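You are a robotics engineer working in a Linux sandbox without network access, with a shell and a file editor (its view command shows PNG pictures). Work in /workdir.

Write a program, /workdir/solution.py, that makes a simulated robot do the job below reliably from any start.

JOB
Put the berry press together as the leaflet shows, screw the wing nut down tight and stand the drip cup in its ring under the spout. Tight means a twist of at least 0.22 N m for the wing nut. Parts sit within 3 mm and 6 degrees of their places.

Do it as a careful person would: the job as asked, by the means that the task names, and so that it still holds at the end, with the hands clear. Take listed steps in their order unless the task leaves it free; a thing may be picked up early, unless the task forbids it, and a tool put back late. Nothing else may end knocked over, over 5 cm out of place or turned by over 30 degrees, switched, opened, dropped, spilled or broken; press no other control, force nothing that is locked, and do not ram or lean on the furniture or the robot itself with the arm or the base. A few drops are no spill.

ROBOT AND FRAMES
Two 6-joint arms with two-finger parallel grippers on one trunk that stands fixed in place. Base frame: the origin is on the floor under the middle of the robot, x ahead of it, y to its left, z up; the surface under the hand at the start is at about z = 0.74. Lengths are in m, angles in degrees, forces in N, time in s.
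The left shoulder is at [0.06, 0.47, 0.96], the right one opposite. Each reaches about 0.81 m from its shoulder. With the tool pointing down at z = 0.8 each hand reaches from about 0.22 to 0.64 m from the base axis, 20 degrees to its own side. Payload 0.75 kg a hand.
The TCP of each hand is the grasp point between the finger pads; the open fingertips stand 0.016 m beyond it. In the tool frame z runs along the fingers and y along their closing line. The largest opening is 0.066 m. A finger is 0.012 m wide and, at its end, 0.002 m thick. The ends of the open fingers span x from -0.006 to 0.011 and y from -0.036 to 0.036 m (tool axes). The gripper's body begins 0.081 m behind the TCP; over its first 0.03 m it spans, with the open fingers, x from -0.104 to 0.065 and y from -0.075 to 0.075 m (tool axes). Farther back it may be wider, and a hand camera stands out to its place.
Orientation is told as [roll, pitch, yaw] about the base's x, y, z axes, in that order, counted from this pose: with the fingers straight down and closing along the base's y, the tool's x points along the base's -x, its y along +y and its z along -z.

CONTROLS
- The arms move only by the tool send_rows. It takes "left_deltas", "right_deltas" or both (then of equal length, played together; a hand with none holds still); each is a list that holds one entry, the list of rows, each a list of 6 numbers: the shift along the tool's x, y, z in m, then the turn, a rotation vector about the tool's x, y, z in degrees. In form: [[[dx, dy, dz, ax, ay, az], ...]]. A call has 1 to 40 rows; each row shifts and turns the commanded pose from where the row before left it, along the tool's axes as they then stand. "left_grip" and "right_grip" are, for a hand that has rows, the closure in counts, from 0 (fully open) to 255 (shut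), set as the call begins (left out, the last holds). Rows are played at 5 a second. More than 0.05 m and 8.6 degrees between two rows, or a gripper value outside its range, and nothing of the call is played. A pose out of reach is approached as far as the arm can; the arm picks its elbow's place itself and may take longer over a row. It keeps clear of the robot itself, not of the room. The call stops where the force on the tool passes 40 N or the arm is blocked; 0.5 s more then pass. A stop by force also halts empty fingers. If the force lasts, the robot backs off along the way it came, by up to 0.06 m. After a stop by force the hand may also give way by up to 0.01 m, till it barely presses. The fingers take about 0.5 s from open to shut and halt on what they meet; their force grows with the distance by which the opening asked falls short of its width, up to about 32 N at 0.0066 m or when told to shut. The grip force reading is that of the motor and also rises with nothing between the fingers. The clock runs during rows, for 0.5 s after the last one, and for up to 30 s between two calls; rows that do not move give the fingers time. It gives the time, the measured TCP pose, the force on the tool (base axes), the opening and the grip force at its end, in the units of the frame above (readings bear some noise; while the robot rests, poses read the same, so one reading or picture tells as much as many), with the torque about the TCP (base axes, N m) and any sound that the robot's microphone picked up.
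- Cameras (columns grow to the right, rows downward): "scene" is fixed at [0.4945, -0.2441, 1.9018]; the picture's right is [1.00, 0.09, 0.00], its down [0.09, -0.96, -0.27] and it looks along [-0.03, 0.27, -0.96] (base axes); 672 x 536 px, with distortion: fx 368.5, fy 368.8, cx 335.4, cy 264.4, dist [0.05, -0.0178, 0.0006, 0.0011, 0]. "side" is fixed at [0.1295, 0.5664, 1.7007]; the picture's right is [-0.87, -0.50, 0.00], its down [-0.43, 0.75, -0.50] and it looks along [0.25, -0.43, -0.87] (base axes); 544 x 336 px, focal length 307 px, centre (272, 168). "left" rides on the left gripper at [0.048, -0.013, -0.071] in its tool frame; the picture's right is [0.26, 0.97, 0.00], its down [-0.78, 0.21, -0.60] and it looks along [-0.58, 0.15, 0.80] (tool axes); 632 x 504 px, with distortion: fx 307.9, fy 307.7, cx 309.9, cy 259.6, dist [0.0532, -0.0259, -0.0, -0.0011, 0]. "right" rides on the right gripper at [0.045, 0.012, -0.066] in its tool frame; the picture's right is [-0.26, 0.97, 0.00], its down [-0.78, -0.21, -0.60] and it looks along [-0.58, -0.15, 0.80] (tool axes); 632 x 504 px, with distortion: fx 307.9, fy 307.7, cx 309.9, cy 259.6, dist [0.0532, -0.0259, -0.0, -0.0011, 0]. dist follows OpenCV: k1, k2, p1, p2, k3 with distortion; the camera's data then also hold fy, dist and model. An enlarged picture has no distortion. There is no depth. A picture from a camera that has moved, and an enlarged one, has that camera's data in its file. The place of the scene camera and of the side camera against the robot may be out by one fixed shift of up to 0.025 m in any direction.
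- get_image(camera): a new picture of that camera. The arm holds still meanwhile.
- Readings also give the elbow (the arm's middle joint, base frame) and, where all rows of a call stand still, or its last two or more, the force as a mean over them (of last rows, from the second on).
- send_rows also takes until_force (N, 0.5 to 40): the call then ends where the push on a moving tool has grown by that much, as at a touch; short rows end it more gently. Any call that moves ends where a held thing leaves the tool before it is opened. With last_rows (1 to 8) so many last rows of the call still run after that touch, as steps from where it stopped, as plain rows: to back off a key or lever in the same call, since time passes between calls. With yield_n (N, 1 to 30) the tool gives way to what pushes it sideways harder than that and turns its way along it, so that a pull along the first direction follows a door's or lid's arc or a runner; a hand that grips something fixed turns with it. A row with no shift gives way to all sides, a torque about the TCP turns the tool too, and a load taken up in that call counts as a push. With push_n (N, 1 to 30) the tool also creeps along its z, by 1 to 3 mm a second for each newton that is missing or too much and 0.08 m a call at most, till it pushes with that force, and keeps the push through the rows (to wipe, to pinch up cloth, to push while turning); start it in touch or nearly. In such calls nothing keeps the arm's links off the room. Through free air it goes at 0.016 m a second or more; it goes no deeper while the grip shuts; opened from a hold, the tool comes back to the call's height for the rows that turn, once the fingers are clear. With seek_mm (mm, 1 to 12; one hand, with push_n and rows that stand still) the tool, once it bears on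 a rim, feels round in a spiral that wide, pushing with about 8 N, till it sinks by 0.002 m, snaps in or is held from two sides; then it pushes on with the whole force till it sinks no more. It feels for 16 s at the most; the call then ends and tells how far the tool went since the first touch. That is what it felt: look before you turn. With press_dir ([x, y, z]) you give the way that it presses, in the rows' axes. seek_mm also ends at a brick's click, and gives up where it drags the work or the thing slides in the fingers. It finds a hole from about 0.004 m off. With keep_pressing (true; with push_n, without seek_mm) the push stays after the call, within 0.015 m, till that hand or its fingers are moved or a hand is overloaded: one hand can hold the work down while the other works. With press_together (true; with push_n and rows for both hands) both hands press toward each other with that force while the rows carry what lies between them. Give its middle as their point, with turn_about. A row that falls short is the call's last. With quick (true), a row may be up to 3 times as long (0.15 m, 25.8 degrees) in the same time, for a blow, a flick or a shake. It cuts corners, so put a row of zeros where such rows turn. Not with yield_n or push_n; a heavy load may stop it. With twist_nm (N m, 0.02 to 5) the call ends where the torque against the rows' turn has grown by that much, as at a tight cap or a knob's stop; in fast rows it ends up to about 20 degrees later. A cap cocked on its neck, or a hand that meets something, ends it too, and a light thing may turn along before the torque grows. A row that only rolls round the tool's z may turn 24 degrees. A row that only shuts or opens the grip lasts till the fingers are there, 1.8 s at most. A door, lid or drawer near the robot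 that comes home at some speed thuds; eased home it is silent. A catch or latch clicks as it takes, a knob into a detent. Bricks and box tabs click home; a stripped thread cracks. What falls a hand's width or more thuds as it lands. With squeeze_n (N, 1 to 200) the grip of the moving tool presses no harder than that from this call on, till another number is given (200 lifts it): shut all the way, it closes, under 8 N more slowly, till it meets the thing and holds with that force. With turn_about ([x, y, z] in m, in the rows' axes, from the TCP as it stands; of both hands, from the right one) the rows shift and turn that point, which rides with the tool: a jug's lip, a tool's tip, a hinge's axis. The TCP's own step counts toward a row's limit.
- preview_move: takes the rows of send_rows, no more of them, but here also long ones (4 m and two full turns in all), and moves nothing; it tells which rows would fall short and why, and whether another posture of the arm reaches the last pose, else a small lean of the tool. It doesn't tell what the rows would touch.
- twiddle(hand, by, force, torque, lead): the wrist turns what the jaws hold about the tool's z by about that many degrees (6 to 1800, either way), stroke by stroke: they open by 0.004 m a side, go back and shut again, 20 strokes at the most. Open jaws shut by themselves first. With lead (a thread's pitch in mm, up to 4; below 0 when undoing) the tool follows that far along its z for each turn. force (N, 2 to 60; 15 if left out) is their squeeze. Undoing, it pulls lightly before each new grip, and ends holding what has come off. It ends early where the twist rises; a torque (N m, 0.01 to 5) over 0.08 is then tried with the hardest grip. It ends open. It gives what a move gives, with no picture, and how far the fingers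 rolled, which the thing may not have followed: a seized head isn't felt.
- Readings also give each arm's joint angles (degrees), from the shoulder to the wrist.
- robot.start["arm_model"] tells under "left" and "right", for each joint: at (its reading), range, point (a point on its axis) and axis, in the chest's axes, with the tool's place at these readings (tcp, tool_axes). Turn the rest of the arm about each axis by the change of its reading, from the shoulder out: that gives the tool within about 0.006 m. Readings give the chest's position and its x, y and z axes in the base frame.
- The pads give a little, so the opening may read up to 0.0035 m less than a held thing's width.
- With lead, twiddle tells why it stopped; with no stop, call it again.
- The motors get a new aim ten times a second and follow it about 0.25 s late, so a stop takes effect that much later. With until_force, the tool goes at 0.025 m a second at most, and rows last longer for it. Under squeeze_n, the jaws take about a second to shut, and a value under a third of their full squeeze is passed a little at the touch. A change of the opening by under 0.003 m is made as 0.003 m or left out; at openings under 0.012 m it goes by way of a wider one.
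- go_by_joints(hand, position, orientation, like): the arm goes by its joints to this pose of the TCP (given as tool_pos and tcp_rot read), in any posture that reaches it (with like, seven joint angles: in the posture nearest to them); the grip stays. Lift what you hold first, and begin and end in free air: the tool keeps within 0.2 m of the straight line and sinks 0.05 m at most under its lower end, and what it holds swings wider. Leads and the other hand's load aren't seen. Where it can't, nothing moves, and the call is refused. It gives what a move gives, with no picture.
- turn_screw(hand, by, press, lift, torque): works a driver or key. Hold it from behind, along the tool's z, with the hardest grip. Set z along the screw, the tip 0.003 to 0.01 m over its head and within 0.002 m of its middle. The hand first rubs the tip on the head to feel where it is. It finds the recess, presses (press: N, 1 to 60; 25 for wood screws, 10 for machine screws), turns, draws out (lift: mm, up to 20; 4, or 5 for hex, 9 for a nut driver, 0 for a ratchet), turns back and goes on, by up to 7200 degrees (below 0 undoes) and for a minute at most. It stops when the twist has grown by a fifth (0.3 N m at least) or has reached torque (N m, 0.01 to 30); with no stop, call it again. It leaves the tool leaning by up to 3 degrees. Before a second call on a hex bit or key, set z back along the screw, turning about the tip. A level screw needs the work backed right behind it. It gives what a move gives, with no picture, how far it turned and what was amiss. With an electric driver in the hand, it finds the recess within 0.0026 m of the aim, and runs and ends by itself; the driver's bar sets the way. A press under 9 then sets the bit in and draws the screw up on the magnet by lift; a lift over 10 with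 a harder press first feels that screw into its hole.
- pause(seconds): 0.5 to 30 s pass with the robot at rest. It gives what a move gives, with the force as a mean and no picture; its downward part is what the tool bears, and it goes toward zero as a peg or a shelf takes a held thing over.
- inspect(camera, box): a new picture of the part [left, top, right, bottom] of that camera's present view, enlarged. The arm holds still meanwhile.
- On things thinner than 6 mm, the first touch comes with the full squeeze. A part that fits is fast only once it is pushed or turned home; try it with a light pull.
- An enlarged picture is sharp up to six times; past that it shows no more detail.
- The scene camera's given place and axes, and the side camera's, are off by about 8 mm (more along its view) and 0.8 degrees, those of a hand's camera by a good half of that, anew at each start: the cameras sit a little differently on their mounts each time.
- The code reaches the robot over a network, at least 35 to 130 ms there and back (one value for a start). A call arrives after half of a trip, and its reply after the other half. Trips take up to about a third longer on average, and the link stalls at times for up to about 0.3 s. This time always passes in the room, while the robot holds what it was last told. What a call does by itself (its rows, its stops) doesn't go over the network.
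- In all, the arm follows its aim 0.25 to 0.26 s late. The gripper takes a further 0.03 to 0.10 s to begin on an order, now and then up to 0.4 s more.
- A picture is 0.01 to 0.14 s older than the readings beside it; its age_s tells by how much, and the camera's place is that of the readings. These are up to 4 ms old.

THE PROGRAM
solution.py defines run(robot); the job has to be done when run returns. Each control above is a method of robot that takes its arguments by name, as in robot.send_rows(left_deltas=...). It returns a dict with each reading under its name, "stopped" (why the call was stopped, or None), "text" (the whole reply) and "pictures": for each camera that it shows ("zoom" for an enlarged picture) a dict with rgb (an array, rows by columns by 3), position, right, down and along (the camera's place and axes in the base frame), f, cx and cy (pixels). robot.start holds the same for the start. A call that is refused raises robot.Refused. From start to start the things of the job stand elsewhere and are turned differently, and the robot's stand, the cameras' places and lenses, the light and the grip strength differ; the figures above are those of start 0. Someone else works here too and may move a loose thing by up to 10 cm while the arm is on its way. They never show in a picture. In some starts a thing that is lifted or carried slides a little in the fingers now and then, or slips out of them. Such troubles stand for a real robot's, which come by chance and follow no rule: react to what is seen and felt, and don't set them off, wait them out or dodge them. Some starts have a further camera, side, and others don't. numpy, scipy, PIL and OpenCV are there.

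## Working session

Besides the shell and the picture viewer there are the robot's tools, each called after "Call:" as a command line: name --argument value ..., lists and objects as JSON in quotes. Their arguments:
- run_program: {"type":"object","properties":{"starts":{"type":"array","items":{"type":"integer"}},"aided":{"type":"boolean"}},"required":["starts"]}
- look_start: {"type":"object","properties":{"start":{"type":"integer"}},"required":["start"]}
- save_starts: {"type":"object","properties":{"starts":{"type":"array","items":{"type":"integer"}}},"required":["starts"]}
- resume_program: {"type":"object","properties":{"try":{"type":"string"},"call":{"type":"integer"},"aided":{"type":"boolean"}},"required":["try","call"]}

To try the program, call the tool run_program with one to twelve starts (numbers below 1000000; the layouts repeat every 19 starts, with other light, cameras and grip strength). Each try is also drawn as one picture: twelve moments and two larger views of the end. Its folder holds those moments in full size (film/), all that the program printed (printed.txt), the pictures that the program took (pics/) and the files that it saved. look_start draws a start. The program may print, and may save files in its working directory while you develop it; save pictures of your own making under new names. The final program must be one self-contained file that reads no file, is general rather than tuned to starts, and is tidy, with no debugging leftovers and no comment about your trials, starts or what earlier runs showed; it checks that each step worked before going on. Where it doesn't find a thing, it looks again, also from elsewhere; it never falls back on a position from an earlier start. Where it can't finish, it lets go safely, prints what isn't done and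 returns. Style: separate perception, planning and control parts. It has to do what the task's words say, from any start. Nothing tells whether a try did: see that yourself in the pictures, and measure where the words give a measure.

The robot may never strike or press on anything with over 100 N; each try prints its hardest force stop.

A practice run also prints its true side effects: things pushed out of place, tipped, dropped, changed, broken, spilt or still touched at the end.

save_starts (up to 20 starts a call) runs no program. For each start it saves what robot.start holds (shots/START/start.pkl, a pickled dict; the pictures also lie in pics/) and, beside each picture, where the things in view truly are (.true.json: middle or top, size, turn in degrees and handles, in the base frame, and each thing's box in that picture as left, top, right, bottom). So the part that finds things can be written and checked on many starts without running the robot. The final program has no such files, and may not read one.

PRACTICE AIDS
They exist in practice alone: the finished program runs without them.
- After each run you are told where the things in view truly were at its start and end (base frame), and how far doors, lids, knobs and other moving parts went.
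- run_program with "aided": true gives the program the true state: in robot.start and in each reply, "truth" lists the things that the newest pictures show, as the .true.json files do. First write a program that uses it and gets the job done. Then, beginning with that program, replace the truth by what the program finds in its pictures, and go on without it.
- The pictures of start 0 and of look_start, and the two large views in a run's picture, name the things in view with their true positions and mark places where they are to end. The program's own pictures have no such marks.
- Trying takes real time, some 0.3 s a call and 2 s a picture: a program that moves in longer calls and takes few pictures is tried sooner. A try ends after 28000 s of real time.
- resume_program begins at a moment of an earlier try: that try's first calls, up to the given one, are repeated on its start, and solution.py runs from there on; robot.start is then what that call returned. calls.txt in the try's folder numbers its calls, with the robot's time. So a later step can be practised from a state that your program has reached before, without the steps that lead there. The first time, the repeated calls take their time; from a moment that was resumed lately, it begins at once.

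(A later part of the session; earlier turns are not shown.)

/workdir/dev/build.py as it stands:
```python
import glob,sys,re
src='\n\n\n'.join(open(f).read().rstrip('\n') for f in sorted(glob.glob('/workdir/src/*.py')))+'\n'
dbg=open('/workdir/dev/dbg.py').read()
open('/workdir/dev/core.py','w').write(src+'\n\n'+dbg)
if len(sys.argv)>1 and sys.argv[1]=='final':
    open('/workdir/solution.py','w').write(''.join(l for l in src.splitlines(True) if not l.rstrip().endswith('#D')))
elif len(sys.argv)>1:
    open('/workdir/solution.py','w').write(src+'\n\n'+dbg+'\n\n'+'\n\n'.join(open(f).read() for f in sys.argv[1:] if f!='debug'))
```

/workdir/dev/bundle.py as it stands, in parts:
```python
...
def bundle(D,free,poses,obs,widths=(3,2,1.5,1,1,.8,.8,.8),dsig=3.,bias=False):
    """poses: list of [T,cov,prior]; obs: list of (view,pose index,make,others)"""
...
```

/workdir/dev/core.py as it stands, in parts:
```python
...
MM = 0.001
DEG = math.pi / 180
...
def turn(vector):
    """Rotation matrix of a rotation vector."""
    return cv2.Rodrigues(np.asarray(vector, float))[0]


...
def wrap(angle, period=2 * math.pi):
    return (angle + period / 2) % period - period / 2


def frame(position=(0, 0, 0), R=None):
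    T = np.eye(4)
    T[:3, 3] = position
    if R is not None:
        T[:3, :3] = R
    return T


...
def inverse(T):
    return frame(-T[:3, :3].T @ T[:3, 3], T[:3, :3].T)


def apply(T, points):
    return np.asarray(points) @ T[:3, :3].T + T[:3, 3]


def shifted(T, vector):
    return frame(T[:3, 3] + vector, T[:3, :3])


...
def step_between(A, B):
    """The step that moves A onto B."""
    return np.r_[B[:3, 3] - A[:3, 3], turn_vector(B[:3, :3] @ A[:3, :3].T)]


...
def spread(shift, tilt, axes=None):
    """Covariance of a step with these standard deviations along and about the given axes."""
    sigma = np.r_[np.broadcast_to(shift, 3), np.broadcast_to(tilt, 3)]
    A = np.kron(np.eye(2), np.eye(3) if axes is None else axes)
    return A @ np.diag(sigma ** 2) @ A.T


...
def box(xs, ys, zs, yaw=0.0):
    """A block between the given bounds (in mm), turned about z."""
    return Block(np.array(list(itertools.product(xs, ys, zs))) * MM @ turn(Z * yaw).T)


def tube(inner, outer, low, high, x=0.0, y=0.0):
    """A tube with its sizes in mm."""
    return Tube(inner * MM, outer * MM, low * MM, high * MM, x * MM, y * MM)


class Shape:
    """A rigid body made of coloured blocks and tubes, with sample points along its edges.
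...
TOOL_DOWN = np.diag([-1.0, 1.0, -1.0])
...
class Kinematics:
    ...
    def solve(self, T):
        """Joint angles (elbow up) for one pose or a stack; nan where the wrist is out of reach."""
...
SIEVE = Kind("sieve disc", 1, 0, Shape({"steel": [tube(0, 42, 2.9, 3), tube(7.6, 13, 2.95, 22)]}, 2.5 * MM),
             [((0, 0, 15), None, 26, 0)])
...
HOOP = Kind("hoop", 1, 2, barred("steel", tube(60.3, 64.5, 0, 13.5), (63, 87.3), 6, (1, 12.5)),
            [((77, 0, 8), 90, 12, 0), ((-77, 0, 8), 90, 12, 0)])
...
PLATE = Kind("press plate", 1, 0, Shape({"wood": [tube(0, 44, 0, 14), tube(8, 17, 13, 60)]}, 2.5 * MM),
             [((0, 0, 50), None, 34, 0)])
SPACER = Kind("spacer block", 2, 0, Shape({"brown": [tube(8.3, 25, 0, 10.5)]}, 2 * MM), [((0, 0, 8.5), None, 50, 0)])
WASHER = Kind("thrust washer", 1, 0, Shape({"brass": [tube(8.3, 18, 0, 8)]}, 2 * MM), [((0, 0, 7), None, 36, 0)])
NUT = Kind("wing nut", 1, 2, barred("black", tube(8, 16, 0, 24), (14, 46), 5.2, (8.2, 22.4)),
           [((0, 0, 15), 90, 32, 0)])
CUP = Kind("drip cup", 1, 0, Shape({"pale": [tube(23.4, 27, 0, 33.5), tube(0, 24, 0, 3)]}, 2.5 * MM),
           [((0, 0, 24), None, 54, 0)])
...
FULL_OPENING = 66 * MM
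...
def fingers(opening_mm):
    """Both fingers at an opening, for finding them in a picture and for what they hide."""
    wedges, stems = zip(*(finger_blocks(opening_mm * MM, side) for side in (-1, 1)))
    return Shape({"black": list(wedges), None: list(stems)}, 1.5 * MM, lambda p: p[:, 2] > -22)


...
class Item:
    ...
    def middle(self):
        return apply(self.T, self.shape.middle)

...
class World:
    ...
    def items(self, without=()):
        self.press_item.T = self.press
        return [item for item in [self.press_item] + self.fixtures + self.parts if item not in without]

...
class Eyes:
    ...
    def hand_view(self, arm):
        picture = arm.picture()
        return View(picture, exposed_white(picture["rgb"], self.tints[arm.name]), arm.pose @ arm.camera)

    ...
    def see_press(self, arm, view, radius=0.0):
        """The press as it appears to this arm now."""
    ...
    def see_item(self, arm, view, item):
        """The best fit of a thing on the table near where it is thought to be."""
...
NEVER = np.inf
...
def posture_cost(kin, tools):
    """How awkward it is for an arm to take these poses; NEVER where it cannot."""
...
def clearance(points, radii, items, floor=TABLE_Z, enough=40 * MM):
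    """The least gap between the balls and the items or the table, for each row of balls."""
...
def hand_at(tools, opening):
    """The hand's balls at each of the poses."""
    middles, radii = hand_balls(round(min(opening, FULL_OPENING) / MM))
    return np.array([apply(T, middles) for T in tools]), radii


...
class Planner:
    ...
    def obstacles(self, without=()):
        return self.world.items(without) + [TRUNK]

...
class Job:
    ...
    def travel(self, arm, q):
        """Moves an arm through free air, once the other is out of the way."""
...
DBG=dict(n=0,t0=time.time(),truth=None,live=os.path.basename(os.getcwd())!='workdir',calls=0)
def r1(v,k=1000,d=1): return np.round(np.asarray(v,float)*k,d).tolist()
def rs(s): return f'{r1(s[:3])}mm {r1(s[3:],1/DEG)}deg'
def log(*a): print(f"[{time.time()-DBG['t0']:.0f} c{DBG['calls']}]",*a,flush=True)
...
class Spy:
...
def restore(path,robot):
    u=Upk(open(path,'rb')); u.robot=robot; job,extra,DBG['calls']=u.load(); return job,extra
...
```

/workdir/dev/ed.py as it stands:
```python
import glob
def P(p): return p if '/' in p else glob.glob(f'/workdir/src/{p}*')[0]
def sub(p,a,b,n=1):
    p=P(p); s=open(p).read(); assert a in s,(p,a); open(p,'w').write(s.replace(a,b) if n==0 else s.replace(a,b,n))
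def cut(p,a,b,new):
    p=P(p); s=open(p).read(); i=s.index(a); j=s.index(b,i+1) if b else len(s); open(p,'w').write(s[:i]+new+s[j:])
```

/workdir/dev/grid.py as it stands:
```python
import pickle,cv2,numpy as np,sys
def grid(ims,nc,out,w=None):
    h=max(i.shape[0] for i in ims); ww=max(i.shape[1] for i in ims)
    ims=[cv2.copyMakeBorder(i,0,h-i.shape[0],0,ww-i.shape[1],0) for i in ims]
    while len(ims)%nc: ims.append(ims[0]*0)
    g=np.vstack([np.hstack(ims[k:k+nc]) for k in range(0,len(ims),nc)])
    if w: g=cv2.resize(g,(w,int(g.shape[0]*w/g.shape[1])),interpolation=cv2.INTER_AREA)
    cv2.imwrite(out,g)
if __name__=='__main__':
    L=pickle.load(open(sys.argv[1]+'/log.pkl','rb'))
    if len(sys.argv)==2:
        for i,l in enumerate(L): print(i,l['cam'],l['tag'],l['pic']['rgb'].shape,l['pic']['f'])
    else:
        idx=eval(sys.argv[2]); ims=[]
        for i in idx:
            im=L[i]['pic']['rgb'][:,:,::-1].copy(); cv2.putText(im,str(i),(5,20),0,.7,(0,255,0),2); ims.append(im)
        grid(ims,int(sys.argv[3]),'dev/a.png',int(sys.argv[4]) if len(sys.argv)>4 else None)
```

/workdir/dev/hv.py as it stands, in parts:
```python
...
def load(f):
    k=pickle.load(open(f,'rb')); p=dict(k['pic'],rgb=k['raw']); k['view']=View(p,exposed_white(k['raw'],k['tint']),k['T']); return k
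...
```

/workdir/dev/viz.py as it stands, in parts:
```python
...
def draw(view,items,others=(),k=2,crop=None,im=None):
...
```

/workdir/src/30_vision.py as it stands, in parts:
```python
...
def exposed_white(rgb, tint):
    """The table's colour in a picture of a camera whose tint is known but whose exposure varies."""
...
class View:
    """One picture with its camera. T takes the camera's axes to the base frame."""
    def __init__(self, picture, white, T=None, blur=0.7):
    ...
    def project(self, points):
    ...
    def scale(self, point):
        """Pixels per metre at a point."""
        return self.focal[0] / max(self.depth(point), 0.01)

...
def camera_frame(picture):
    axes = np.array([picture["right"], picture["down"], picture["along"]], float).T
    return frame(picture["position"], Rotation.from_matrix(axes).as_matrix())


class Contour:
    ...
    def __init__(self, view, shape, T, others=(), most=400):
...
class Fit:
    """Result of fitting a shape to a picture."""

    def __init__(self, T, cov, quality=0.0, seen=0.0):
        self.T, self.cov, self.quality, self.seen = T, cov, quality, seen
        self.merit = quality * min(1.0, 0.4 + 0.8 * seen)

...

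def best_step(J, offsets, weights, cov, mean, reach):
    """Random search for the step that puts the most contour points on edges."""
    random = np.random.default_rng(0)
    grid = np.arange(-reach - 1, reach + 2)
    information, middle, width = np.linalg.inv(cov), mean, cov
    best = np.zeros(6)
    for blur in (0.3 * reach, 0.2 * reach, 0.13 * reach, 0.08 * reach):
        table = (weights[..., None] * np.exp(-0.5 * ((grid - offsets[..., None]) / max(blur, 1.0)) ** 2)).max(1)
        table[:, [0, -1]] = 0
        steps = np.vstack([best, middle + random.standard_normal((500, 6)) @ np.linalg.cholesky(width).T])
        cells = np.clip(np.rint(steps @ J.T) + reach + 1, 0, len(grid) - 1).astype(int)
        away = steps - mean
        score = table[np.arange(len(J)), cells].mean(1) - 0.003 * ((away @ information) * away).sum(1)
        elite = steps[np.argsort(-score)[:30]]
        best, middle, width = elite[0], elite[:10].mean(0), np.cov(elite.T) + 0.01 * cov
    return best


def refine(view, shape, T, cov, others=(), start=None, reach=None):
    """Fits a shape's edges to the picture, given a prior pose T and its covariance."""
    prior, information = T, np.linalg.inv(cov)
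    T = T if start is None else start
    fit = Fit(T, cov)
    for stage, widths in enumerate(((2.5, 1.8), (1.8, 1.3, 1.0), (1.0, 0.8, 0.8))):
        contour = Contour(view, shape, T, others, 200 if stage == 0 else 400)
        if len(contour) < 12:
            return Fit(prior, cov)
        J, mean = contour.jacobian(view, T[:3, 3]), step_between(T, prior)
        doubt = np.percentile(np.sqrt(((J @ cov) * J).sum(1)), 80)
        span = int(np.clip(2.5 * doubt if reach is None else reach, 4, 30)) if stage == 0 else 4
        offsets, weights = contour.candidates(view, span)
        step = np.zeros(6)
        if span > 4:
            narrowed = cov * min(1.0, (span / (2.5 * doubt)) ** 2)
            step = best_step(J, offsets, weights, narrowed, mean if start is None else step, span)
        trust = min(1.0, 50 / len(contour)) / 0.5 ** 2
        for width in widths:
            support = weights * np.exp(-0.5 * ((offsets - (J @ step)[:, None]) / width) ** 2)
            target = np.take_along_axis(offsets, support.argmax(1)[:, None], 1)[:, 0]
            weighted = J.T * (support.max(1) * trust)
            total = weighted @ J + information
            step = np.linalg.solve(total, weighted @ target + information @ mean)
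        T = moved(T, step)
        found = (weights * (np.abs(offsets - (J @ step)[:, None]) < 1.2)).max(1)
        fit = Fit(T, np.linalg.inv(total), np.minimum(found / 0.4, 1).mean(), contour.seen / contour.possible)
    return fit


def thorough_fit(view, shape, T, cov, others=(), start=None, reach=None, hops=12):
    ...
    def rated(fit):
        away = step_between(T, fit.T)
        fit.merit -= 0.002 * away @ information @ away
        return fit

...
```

View /workdir/start0/pics/000_scene.png

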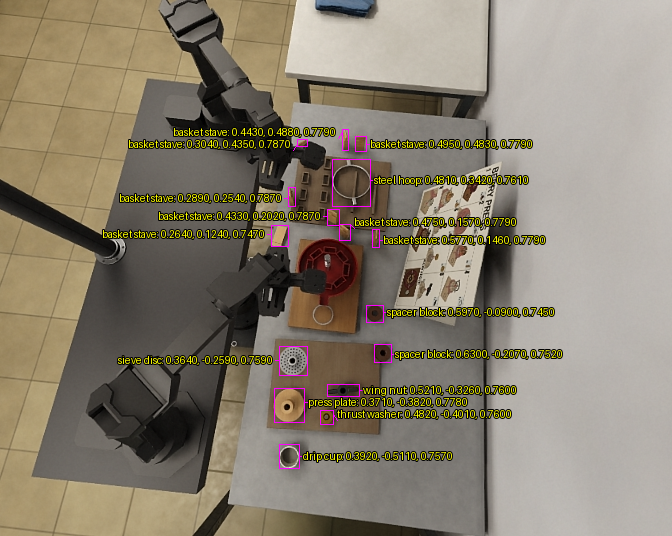

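```bash
cd /workdir && export OMP_NUM_THREADS=1 && cat > /tmp/p.py <<'E'
import sys; sys.path.insert(0,'dev')
from ed import *
sub('30','''    def __init__(self, T, cov, quality=0.0, seen=0.0):
        self.T, self.cov, self.quality, self.seen = T, cov, quality, seen
''','''    def __init__(self, T, cov, quality=0.0, seen=0.0, support=0.0):
        self.T, self.cov, self.quality, self.seen, self.support = T, cov, quality, seen, support
''')
sub('30','''def best_step(J, offsets, weights, cov, mean, reach):''','''def emphasis(J, information):
    """Weights of the contour points that let a short edge, which alone pins down some motion, count like a long one."""
    leverage = ((J @ np.linalg.inv(J.T @ J * (50 / len(J)) + information)) * J).sum(1)
    return 0.4 / len(J) + 0.6 * leverage / leverage.sum()


def best_step(J, offsets, weights, cov, mean, reach):''')
sub('30','''    best = np.zeros(6)
    for blur''','''    best, shares = np.zeros(6), emphasis(J, information)
    for blur''')
sub('30','score = table[np.arange(len(J)), cells].mean(1) -','score = table[np.arange(len(J)), cells] @ shares -')
sub('30','''        found = (weights * (np.abs(offsets - (J @ step)[:, None]) < 1.2)).max(1)
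        fit = Fit(T, np.linalg.inv(total), np.minimum(found / 0.4, 1).mean(), contour.seen / contour.possible)
''','''        errors, strengths = np.abs(offsets - (J @ step)[:, None]), np.minimum(weights / 0.4, 1)
        fit = Fit(T, np.linalg.inv(total), (strengths * (errors < 1.2)).max(1).mean(), contour.seen / contour.possible,
                  (strengths / (1 + (errors / 1.5) ** 3)).max(1) @ emphasis(J, information))
''')
sub('30',"        fit.merit -= 0.002 * away @ information @ away\n","        fit.merit = fit.support * min(1.0, 0.4 + 0.8 * fit.seen) - 0.003 * away @ information @ away\n")
E
python3 /tmp/p.py && python3 dev/build.py && ls runs/015_start1/*.pkl && cat dev/ff.py dev/bundle.py dev/sfit.py dev/det.py; grep -c . runs/015_start1/printed.txt; tail -5 runs/015_start1/printed.txt | cut -c1-200
```

```text
runs/015_start1/ck0034_ready.pkl
runs/015_start1/ck0048_sieve_disc.pkl
runs/015_start1/ck0076_stave_3.pkl
runs/015_start1/ck0104_stave_2.pkl
runs/015_start1/k0048_hover.pkl
runs/015_start1/k0051_low.pkl
runs/015_start1/k0056_seated.pkl
runs/015_start1/k0076_hover.pkl
runs/015_start1/k0079_low.pkl
runs/015_start1/k0084_seated.pkl
runs/015_start1/k0104_hover.pkl
runs/015_start1/k0107_low.pkl
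runs/015_start1/k0112_sought.pkl
import sys,glob,json; sys.path.insert(0,'dev')
from core import *; from viz import *
from PIL import Image
def loadpic(f):
    p=json.load(open(f[:-4]+'.json')); p['rgb']=np.array(Image.open(f).convert('RGB')); return p
if __name__=='__main__':
    st=pickle.load(open('shots/1/start.pkl','rb')); ims=[]
    for h in HANDS:
        given=inverse(tool_frame(st[h+'_tool_pos'],st[h+'_tcp_rot']))@camera_frame(st['pictures'][h]); tint=white_point(st['pictures'][h]['rgb'])
        print(h,r1(given[:3,3]),r1(st[h+'_width']))
        for k,f in enumerate(sorted(glob.glob(f'runs/014_start1/pics/*_{h}.png'))):
            p=loadpic(f); v=View(p,exposed_white(p['rgb'],tint),given); shape=fingers(66)
            cov=spread_about(np.eye(4),given[:3,3],spread(4*MM,0.5*DEG))
            fit=refine(v,shape,np.eye(4),cov,start=refine(v,shape,np.eye(4),cov,reach=30).T,reach=12)
            E=inverse(fit.T)@given; s=step_between(given,E)
            print(f[-14:],round(fit.quality,2),'cam axes',r1(given[:3,:3].T@s[:3]),r1(given[:3,:3].T@s[3:],1/DEG,2),r1(fit.sigma()[:3],d=2))
            if k in (1,2): ims.append(draw(v,[(shape,fit.T,(0,255,0))],k=1.6)[240:700])
    grid(ims,2,'/tmp/v.jpg')
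from core import *
from scipy.spatial import cKDTree
def bundle(D,free,poses,obs,widths=(3,2,1.5,1,1,.8,.8,.8),dsig=3.,bias=False):
    """poses: list of [T,cov,prior]; obs: list of (view,pose index,make,others)"""
    D=dict(D); D0=dict(D); nf=len(free); n=nf+6*len(poses)
    for it,w in enumerate(widths):
        A=np.zeros((n,n)); b=np.zeros(n); A[:nf,:nf]=np.eye(nf)/dsig**2; b[:nf]=[(D0[k]-D[k])/dsig**2 for k in free]
        for i,(T,cov,P) in enumerate(poses):
            s=slice(nf+6*i,nf+6*i+6); I=np.linalg.inv(cov); A[s,s]+=I; b[s]+=I@step_between(T,P)
        eps=0.002; cache={}; rs=[]
        for v,i,make,oth in obs:
            if make not in cache: cache[make]=(make(D),[make({**D,k:D[k]+eps}) if k!='bias' else None for k in free])
            sh,shs=cache[make]; T=poses[i][0]
            c=Contour(v,sh,T,oth,1500)
            if len(c)<10: continue
            J=c.jacobian(v,T[:3,3]); eye=apply(inverse(T),v.eye); Jd=[]
            for s2 in shs:
                if s2 is None: Jd.append(np.zeros(len(c))); continue
                P=s2.edges(eye)[:,:3]; d,j=cKDTree(P).query(c.local); dP=np.where((d<2e-5)[:,None],P[j]-c.local,0)
                Jd.append(((dP@T[:3,:3].T)*J[:,:3]).sum(1)/eps)
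            F=np.zeros((len(c),n)); F[:,:nf]=np.array(Jd).T.reshape(len(c),nf); F[:,nf+6*i:nf+6*i+6]=J
            off,wt=c.candidates(v,int(3*w+2)); sup=wt*np.exp(-.5*(off/w)**2); t=np.take_along_axis(off,sup.argmax(1)[:,None],1)[:,0]; W=sup.max(1)*4
            A+=(F.T*W)@F; b+=(F.T*W)@t; rs.append(np.mean((abs(t)<1)&(W>.8)))
        d=np.linalg.solve(A,b)
        for k,x in zip(free,d): D[k]+=float(x)
        for i,p in enumerate(poses): p[0]=moved(p[0],d[nf+6*i:nf+6*i+6])
    sg=np.sqrt(np.diag(np.linalg.inv(A)))
    print(np.mean(rs).round(2),' '.join(f'{k}={D[k]:.2f}({s:.2f})' for k,s in zip(free,sg)))
    return D
import sys; sys.path.insert(0,'dev')
from bundle import *; from viz import *
L=pickle.load(open('runs/016_start1/z.pkl','rb'))
D=dict(hx=7,hy=16,S=62,tx=3,tx2=3,ty=16,C=76,cx=1,cx2=1,cy=14,H=78)
def make(d):
    t=[(x,y*b,z) for xs,b,z in (((-d['tx'],d['tx2']),d['ty'],d['S']-1),((-d['tx'],d['tx2']),d['ty'],d['C']),((-d['cx'],d['cx2']),d['cy'],d['H'])) for x in xs for y in (-1,1)]
    return Shape({'wood':[box((-d['hx'],d['hx']),(-d['hy'],d['hy']),(0,d['S'])),Block(np.array(t)*MM)]},1*MM)
ims=[]; V=[]
for l in L:
    w=exposed_white(l['wide']['rgb'],l['tint']); v=View(l['z'],w,l['Tz'],blur=1.2); V.append(v)
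    im=draw(v,[(make(D),l['T'],(0,255,0))],k=1); ims.append(im); print(v.raw.shape,v.focal)
grid(ims[:6],3,'/tmp/v.jpg',1980)
poses=[[l['T'],spread(3*MM,2*DEG),l['T']] for l in L]; obs=[(v,i,make,()) for i,v in enumerate(V)]
D.update(S=61,C=75)
D=bundle(D,['S','tx','tx2','C','cx','cx2','cy','hx','hy','ty'],poses,obs,(5,4,3,2,2,1.5,1.5,1,1))
for p,l in zip(poses,L): print(rs(step_between(l['T'],p[0])),r1(p[0][:3,3]),round(angle_between(p[0][:3,2],Z)/DEG,1))
grid([draw(v,[(make(D),p[0],(0,255,0))],k=1) for v,p in zip(V,poses)][1:7],3,'/tmp/v.jpg',1980)
import sys,time; sys.path.insert(0,'dev')
from core import *; from viz import *
NAME={k.name:k for k in KINDS}; NAME['basket stave']=STAVE; NAME['steel hoop']=HOOP
def survey(p):
    v=View(p,white_point(p['rgb'][250:750,400:1700]))
    cal=find_press(v); v.T=cal.scene; w=World(cal)
    find_fixtures(v,w); detect_all(v,w)
    return v,w
def report(s,w,truth):
    pairs=[]
    for t in truth:
        c=[q for q in w.parts if q.kind is NAME[t['name']]]
        q=min(c,key=lambda q:np.linalg.norm(q.middle-t['centre'])) if c else None
        pairs.append((t,q))
    d=np.array([q.middle-t['centre'] for t,q in pairs if q]); P=np.array([t['centre'] for t,q in pairs if q]); ok=np.linalg.norm(d-np.median(d,0),axis=1)<.02
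    A=np.c_[np.ones(len(P)),P[:,:2]]; C=np.linalg.lstsq(A[ok],d[ok],rcond=None)[0]; C[:,2]=0
    out=[]
    for t,q in pairs:
        if q is None: out.append(f"MISSING {t['name']}"); continue
        e=(q.middle-t['centre']-np.r_[1,t['centre'][:2]]@C)*1000; tilt=angle_between(q.T[:3,2],Z)/DEG
        ye=wrap(heading(q.T)/DEG-t['yaw'],180) if q.kind.fold and t['tilt']<25 else 0
        if np.linalg.norm(e)>4 or abs(tilt-t['tilt'])>6 or abs(ye)>7 or q.merit<.55: out.append(f"{t['name']}@{t['centre'][:2]} e{np.round(e)} tilt {tilt:.0f}/{t['tilt']} yaw {ye:.0f} m{q.merit:.2f}")
    print(s,len(w.fixtures),len(w.parts),'|'.join(out),flush=True)
if __name__=='__main__':
    for s in eval(sys.argv[1]):
        p,truth,wide=pickle.load(open(f'dev/mos{s}.pkl','rb')); t=time.time()
        v,w=survey(p); print(round(time.time()-t),end='s '); report(s,w,truth)
        im=draw(v,[(i.shape,i.T,(0,255,0)) for i in w.fixtures+w.parts],k=1)
        cv2.imwrite(f'dev/det{s}.png',im[100:900,100:2000])
135
[177 c112]   creep [0.2, 0.4, -0.0]mm [0.0, -0.0, 0.0]deg
[177 c112] held 0.64 0.91 [-6.2, -0.1, -3.5]mm [-0.3, -4.8, -0.7]deg [0.2, 0.13, 0.39]
[177 c112] press 0.81 0.23 [2.5, 1.8, 1.4]mm [-0.2, 0.1, -0.1]deg [0.17, 0.2, 0.15]
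[177 c112]   TRUE sought est-true [-7.3, -4.2, 9.2] tilt 4.7 1 dyaw 0.1
[177 c112]   implied true seat [481.4, -17.2, 847.6]
```

```bash
cd /workdir && cat > dev/e_zoom2.py <<'E'
def run(robot):
    robot=Spy(robot); job,_=restore('/workdir/runs/015_start1/ck0034_ready.pkl',robot); L=[]
    def shoot(arm,pt,dist,az,slope,name,T0,halves):
        best=None
        for a in range(0,360,20):
            for roll in range(0,360,20):
                R=turn(Z*a*DEG)@turn(Y*slope*DEG)@turn(Z*roll*DEG)@TOOL_DOWN
                T=frame(pt-dist*R[:,2],R@turn(-X*20*DEG))@inverse(arm.camera); c=posture_cost(arm.kin,T)+abs(wrap(a-az,360))/25
                if c<NEVER and (best is None or c<best[0]) and clearance(*hand_at([T],FULL_OPENING),job.planner.obstacles())[0]>.025: best=(c,T,a)
        if best is None: return log('none',name,az,slope)
        try: job.travel(arm,arm.kin.solve(best[1]))
        except Trouble as e: return log(e)
        robot.pause(seconds=1)
        v=job.eyes.hand_view(arm); wide=DBG['pic']
        f=job.eyes.see_press(arm,v) if name=='press' else job.eyes.see_item(arm,v,T0)
        Zs=[]
        for q,hw in halves:
            p=v.project(apply(f.T,np.array(q)*MM)); hw=int(hw*MM*v.scale(pt)); hh=int(hw*.8); p=np.clip(p,(hw,hh),(632-hw,504-hh)).astype(int)
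            z=robot.inspect(camera=arm.name,box=[int(p[0]-hw),int(p[1]-hh),int(p[0]+hw),int(p[1]+hh)])['pictures']['zoom']
            Zs.append((z,v.T@inverse(camera_frame(wide))@camera_frame(z)))
        L.append(dict(name=name,Z=Zs,wide=wide,Tw=v.T,T=f.T,tint=job.eyes.tints[arm.name],pose=arm.pose)); log(name,best[2],slope,f.quality)
    P=job.world.press
    for hand,views in (('right',((270,10),(270,45),(200,35),(180,55))),('left',((90,45),(140,30),(120,60)))):
        for az,slope in views:
            shoot(job.arms[hand],apply(P,[.02,0,.1]),.27,az,slope,'press',None,[((45,45,85),75),((-45,45,85),75),((45,-45,85),75),((-45,-45,85),75),((0,0,190),45),((125,0,40),75)])
    for kind in (HOOP,SIEVE,PLATE,SPACER,WASHER,NUT,CUP):
        part=[p for p in job.world.parts if p.kind is kind][0]; arm=job.arms['left' if part.middle[1]>0 else 'right']
        for az,slope in ((90,8),(200,50),(100,62)):
            shoot(arm,part.middle,.2+kind.radius*.5,az,slope,kind.name,part,[((0,0,kind.height*500),max(40,kind.radius*1300))])
    pickle.dump(L,open('z.pkl','wb'))
E
python3 dev/build.py dev/e_zoom2.py
```

```text
(no output)
```

Call:
resume_program --try "015_start1" --call 34

```text
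start 1: the program ran to its end; ended at 349 s after 153 calls; force stops 0; side effects: none; picture: runs/017_start1/film.png
truly, at the start (base frame, m): sieve disc middle [0.343, -0.251, 0.759], turned -104.0 degrees; basket stave middle [0.32, 0.48, 0.779], turned 42.0 degrees; basket stave middle [0.291, 0.097, 0.779], turned 89.0 degrees; basket stave middle [0.467, 0.532, 0.779], turned -52.0 degrees; basket stave middle [0.391, 0.504, 0.779], turned -2.0 degrees; basket stave middle [0.307, 0.316, 0.787], turned 68.0 degrees; basket stave middle [0.611, 0.075, 0.779], turned 47.0 degrees; basket stave middle [0.28, 0.055, 0.779], turned 136.0 degrees; basket stave middle [0.588, 0.141, 0.779], turned -142.0 degrees; steel hoop middle [0.58, 0.3, 0.762], turned -119.0 degrees; press plate middle [0.424, -0.549, 0.77], turned -166.0 degrees; spacer block middle [0.482, -0.209, 0.753], turned -72.0 degrees; spacer block middle [0.726, -0.386, 0.745], turned -131.0 degrees; thrust washer middle [0.458, -0.4, 0.76], turned -94.0 degrees; drip cup middle [0.497, -0.306, 0.765], turned 27.0 degrees; wing nut middle [0.672, -0.198, 0.752], turned -135.0 degrees
truly, at the end (base frame, m): sieve disc middle [0.393, -0.321, 0.759], turned -102.0 degrees; basket stave middle [0.32, 0.48, 0.779], turned 42.0 degrees; basket stave middle [0.291, 0.097, 0.779], turned 89.0 degrees; basket stave middle [0.467, 0.532, 0.779], turned -52.0 degrees; basket stave middle [0.391, 0.504, 0.779], turned -2.0 degrees; basket stave middle [0.307, 0.316, 0.787], turned 68.0 degrees; basket stave middle [0.611, 0.075, 0.779], turned 47.0 degrees; basket stave middle [0.28, 0.055, 0.779], turned 136.0 degrees; basket stave middle [0.588, 0.141, 0.779], turned -142.0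 degrees; steel hoop middle [0.58, 0.3, 0.762], turned -119.0 degrees; press plate middle [0.424, -0.549, 0.77], turned -166.0 degrees; spacer block middle [0.482, -0.209, 0.753], turned -72.0 degrees; spacer block middle [0.726, -0.386, 0.745], turned -131.0 degrees; thrust washer middle [0.458, -0.4, 0.76], turned -94.0 degrees; drip cup middle [0.497, -0.306, 0.765], turned 27.0 degrees; wing nut middle [0.672, -0.198, 0.752], turned -135.0 degrees
 0.2, 0.0]deg
[36 c75] press 0.77 0.6 [-0.6, -1.0, -0.5]mm [-0.1, 0.5, -0.2]deg [0.17, 0.37, 0.3]
[39 c81] press 100 45 0.7731402699592083
[42 c84]   creep [0.1, -0.4, -0.1]mm [0.0, 0.0, 0.1]deg
[42 c84] press 0.82 0.74 [-1.0, 0.6, 0.2]mm [0.4, 0.3, -0.1]deg [0.29, 0.22, 0.32]
[45 c90] press 140 30 0.8207381742638724
[48 c93]   creep [0.2, -0.4, -0.3]mm [-0.0, 0.1, 0.1]deg
[48 c93] press 0.74 0.65 [-1.9, -1.6, -1.3]mm [-0.2, 0.6, -0.3]deg [0.26, 0.36, 0.23]
[51 c99] press 120 60 0.7434823230681942
[55 c102]   creep [0.3, -1.2, 0.3]mm [0.0, 0.1, 0.1]deg
[56 c103] hoop 80 8 0.8329443124383689
[60 c107] hoop 200 50 0.8110405177250505
[64 c110]   creep [0.6, -0.6, -0.2]mm [0.0, 0.0, 0.1]deg
[65 c111] hoop 100 62 0.7141852340983624
[71 c115]   creep [0.2, 0.1, -0.6]mm [-0.0, -0.0, 0.0]deg
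[72 c116] sieve disc 100 8 0.9840943749390565
[75 c119]   creep [0.6, 0.3, 0.2]mm [-0.0, -0.0, -0.1]deg
[76 c120] sieve disc 180 50 0.8871645283938256
[79 c123]   creep [0.0, -0.8, 0.4]mm [-0.0, 0.1, -0.1]deg
[79 c124] sieve disc 100 62 0.956488538375629
[83 c127]   creep [-0.0, 0.1, -0.5]mm [-0.1, 0.0, 0.1]deg
[83 c128] press plate 100 8 0.9351477857538347
[87 c132] press plate 200 50 0.9138723861971452
[91 c135]   creep [0.7, -0.3, 0.4]mm [-0.1, 0.1, 0.0]deg
[91 c136] press plate 100 62 0.8501379874418167
[94 c139]   creep [-0.3, 0.2, 0.8]mm [0.1, 0.1, -0.0]deg
[95 c140] spacer block 80 8 0.919084969021645
[99 c143]   creep [0.6, 0.7, 0.3]mm [0.1, 0.0, 0.1]deg
[99 c144] spacer block 200 50 0.8459012758639276
[105 c148]   creep [0.4, 0.0, 0.1]mm [-0.0, 0.1, -0.1]deg
[106 c149] spacer block 140 62 0.8135763263125255
[111 c153]   creep [0.1, -0.0, -0.6]mm [0.0, -0.0, 0.0]deg
[111 c154] thrust washer 80 8 0.7851686506595427
[114 c157]   creep [0.5, 0.4, 0.0]mm [-0.0, 0.0, -0.0]deg
[115 c158] thrust washer 200 50 0.807576213489499
[119 c161]   creep [-0.1, -0.4, 0.2]mm [-0.1, 0.1, 0.0]deg
[119 c162] thrust washer 100 62 0.8613506032106204
[123 c166] wing nut 120 8 0.8340333047693302
[128 c170]   creep [0.6, 0.7, 0.3]mm [0.0, -0.0, 0.0]deg
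[129 c171] wing nut 200 50 0.8636990538607012
[132 c174]   creep [0.7, 0.5, 0.4]mm [0.0, -0.1, -0.0]deg
[133 c175] wing nut 180 62 0.791629016512762
[136 c178]   creep [-0.5, -0.1, -0.4]mm [-0.0, 0.2, -0.0]deg
[137 c179] drip cup 100 8 1.0
[141 c182]   creep [0.3, 0.9, 0.4]mm [0.0, -0.0, 0.1]deg
[142 c183] drip cup 200 50 0.8975775271854145
[145 c186]   creep [-0.1, -0.1, 0.6]mm [-0.0, 0.1, -0.1]deg
[146 c187] drip cup 100 62 0.8013437118996709
```

```bash
cd /workdir && export OMP_NUM_THREADS=1 && cat > dev/z2.py <<'E'
import sys; sys.path.insert(0,'dev')
from bundle import *; from viz import *
L=pickle.load(open('runs/017_start1/z.pkl','rb'))
for l in L:
    w=exposed_white(l['wide']['rgb'],l['tint']); l['V']=[View(z,w,T,blur=1.1) for z,T in l['Z']]
def g(v): return np.uint8(255*(v.raw[:,:,::-1]/255)**.75)
if __name__=='__main__':
    P=[l for l in L if l['name']=='press']; print(len(P),P[0]['V'][0].raw.shape)
    grid([g(P[i]['V'][j]) for i,j in ((0,0),(1,0),(3,4),(6,4),(6,1),(1,5))],3,'/tmp/v.jpg',1980)
E
python3 dev/z2.py; cat dev/viz.py
```

```text
7 (504, 632, 3)
import cv2, numpy as np, pickle
import core as C
from grid import grid
def draw(view,items,others=(),k=2,crop=None,im=None):
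    if im is None: im=cv2.resize(view.raw[:,:,::-1],None,fx=k,fy=k,interpolation=cv2.INTER_CUBIC)
    allp=[]
    for shape,T,col in items:
        c=C.Contour(view,shape,T,others,2000)
        for p,cr in zip(c.pixels,c.crease):
            q=(p+0.5)*k-0.5
            cv2.circle(im,(int(q[0]*8),int(q[1]*8)),8,col if not cr else (255,255,0),-1,cv2.LINE_AA,3)
        allp.append(c.pixels)
    if crop:
        p=np.vstack(allp)
        if len(p):
            m=(p.min(0)+p.max(0))/2*k; h=crop//2
            x=int(np.clip(m[0],h,max(h,im.shape[1]-h))); y=int(np.clip(m[1],h,max(h,im.shape[0]-h))); im=im[y-h:y+h,x-h:x+h]
    return im
def label(im,s,y=16):
    im=np.ascontiguousarray(im); cv2.putText(im,s,(4,y),0,.5,(0,0,0),3); cv2.putText(im,s,(4,y),0,.5,(0,255,0),1); return im
```

View /tmp/v.jpg

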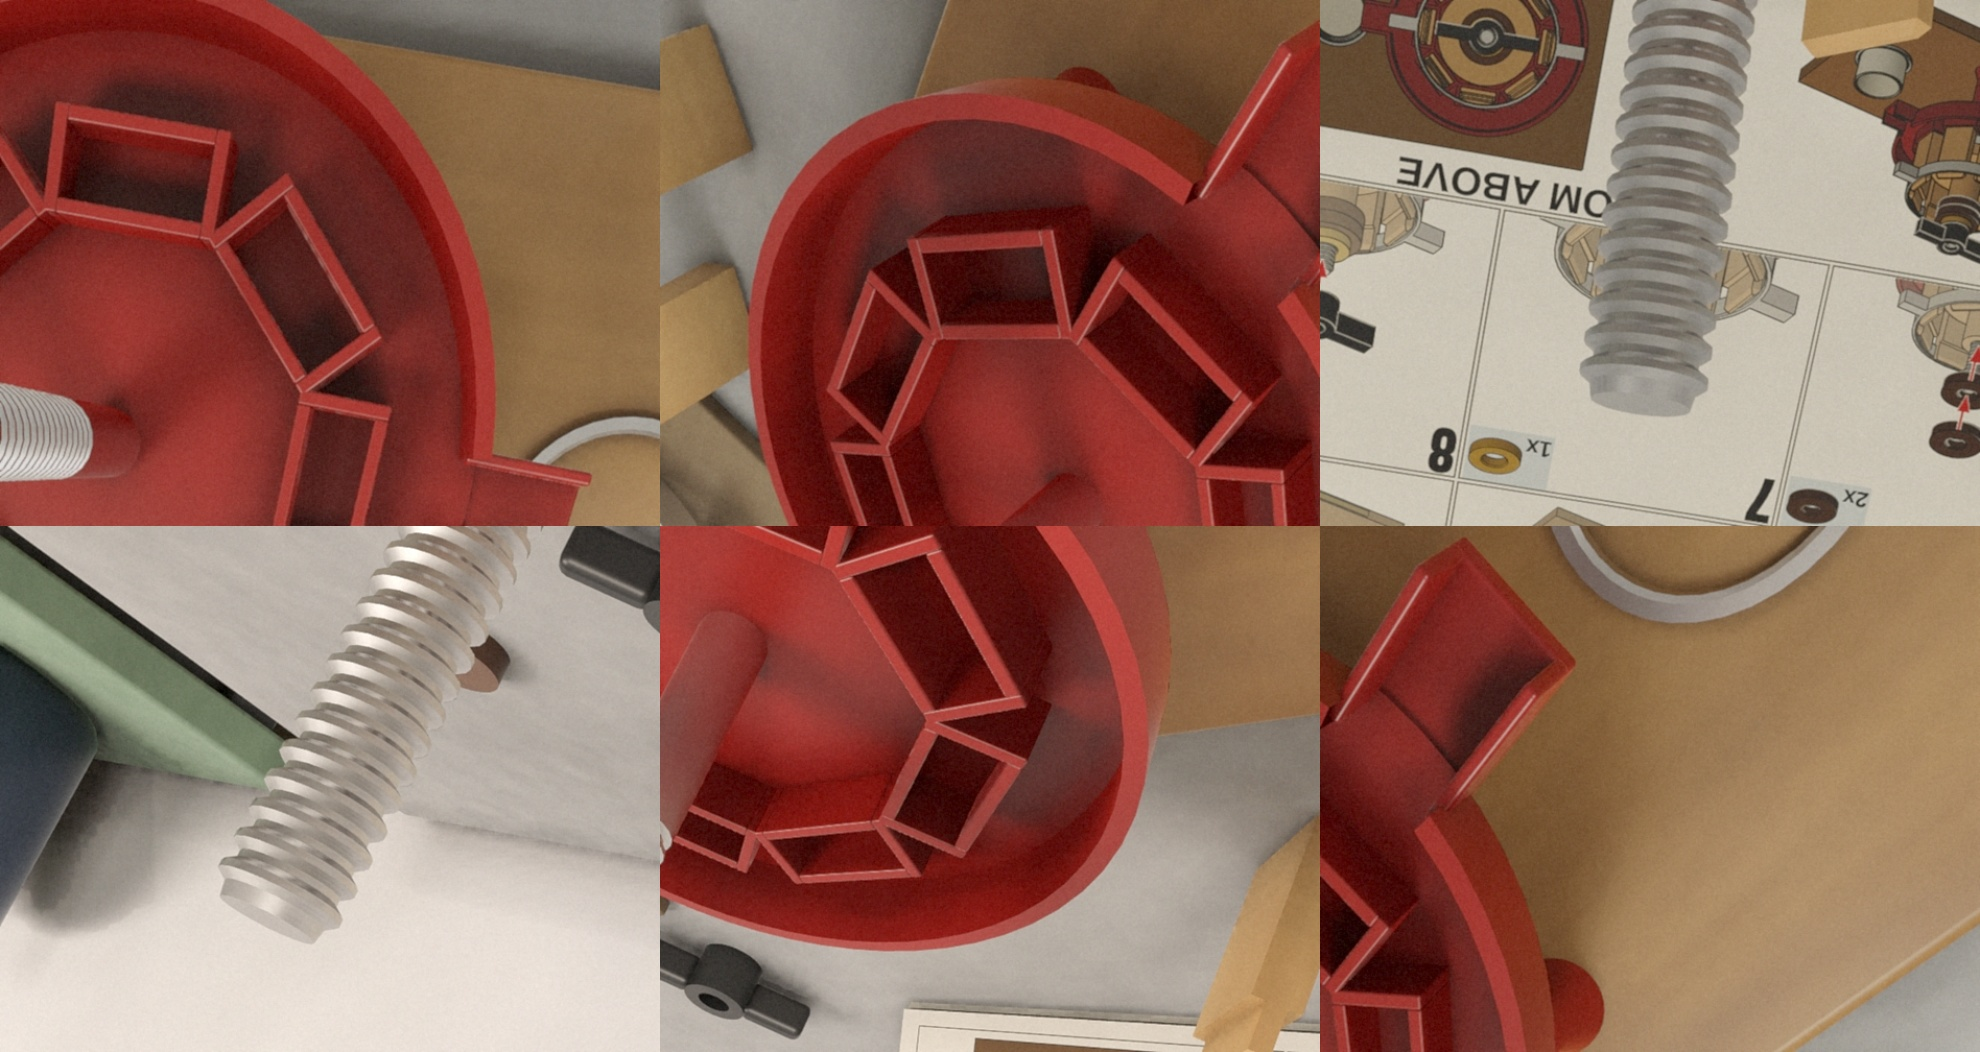

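```bash
cd /workdir && export OMP_NUM_THREADS=1 && cat > dev/z3.py <<'E'
from z2 import *
P=[l for l in L if l['name']=='press']
D=dict(Rp=54,F=74,PT=88,a=7.4,b=16.4,w=3,Ri=84,Ro=88,RT=92,RB=70,sx=109,si=11,so=14,st=85,sb=70.5,ST=202,sr=6.5,TR=8,rx=131,ri=28,ro=32,B=18,rt=23,x0=-94,x1=176,by=102,cr=8,CT=118)
def make(d):
    globals().update({'_'+k:v for k,v in d.items()})
    red=[tube(_Ri,_Ro,_F-1,_RT),tube(0,_Ro-.01,_RB,_F),tube(0,_cr,_F-.5,_CT)]+[box((86,_sx),np.multiply((_si,_so),s),(_sb,_st)) for s in (-1,1)]
    for k in range(8):
        red+=[box(xs,ys,(_F-.5,_PT),k*math.pi/4) for xs,ys in (((_Rp-_a-_w,_Rp-_a),(-_b-_w,_b+_w)),((_Rp+_a,_Rp+_a+_w),(-_b-_w,_b+_w)),((_Rp-_a,_Rp+_a),(_b,_b+_w)),((_Rp-_a,_Rp+_a),(-_b-_w,-_b)))]
    steel=[tube(0,_TR,_CT-.5,_ST-4),tube(0,_sr,_ST-5,_ST),tube(_ri,_ro,_B-.1,_rt,_rx)]
    keep=lambda p:~((p[:,0]>80)&(p[:,0]<89)&(abs(p[:,1])<16))&(abs(p[:,2]-_ST+4)>.5)
    return Shape({'red':red,'steel':steel,'wood':[box((_x0,_x1),(-_by,_by),(0,_B))]},2*MM,keep)
poses=[[shifted(l['T'],2*MM*Z),spread(4*MM,2*DEG),l['T']] for l in P]
obs=[(v,i,make,[(fingers(66),l['pose'])]) for i,l in enumerate(P) for v in l['V']]
D=bundle(D,[k for k in D if k not in('Rp','F')],poses,obs,(4,3,2.5,2,1.5,1.2,1))
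for p,l in zip(poses,P): print(rs(step_between(l['T'],p[0])),r1(p[0][:3,3]))
grid([draw(P[i]['V'][j],[(make(D),poses[i][0],(0,255,0))],k=1,im=g(P[i]['V'][j]).copy()) for i,j in ((0,0),(1,0),(3,4),(3,5),(6,1),(1,5))],3,'/tmp/v.jpg',1980)
E
time python3 dev/z3.py
```

```text
0.74 PT=88.24(0.05) a=6.97(0.00) b=15.81(0.00) w=3.29(0.00) Ri=84.17(0.00) Ro=88.21(0.00) RT=92.29(0.05) RB=73.15(0.07) sx=109.56(0.01) si=11.03(0.01) so=13.49(0.01) st=85.78(0.05) sb=69.41(0.06) ST=200.77(0.06) sr=7.18(0.02) TR=8.00(0.00) rx=130.66(0.01) ri=27.60(0.01) ro=31.10(0.01) B=17.79(0.06) rt=23.26(0.06) x0=-93.55(0.10) x1=176.18(0.02) by=102.48(0.01) cr=7.95(0.01) CT=118.00(3.00)
[-0.0, -0.5, 4.0]mm [-0.1, 0.1, 0.0]deg [435.7, 16.3, 745.6]
[-0.2, -1.8, 3.5]mm [0.0, -0.1, -0.0]deg [434.2, 11.7, 742.3]
[-2.3, -0.8, 4.2]mm [-0.0, 0.4, -0.2]deg [430.9, 14.3, 743.2]
[-2.3, -0.4, 3.4]mm [-0.1, 0.0, -0.1]deg [432.4, 15.0, 743.7]
[-0.1, 1.5, 3.4]mm [0.0, -0.0, -0.1]deg [432.4, 15.7, 743.1]
[-0.9, 0.3, 3.9]mm [-0.1, 0.0, 0.0]deg [431.2, 16.2, 744.4]
[-1.3, 1.8, 3.1]mm [0.0, 0.1, -0.1]deg [430.0, 15.4, 742.0]
real	1m1.110s
user	1m0.287s
sys	0m0.562s
```

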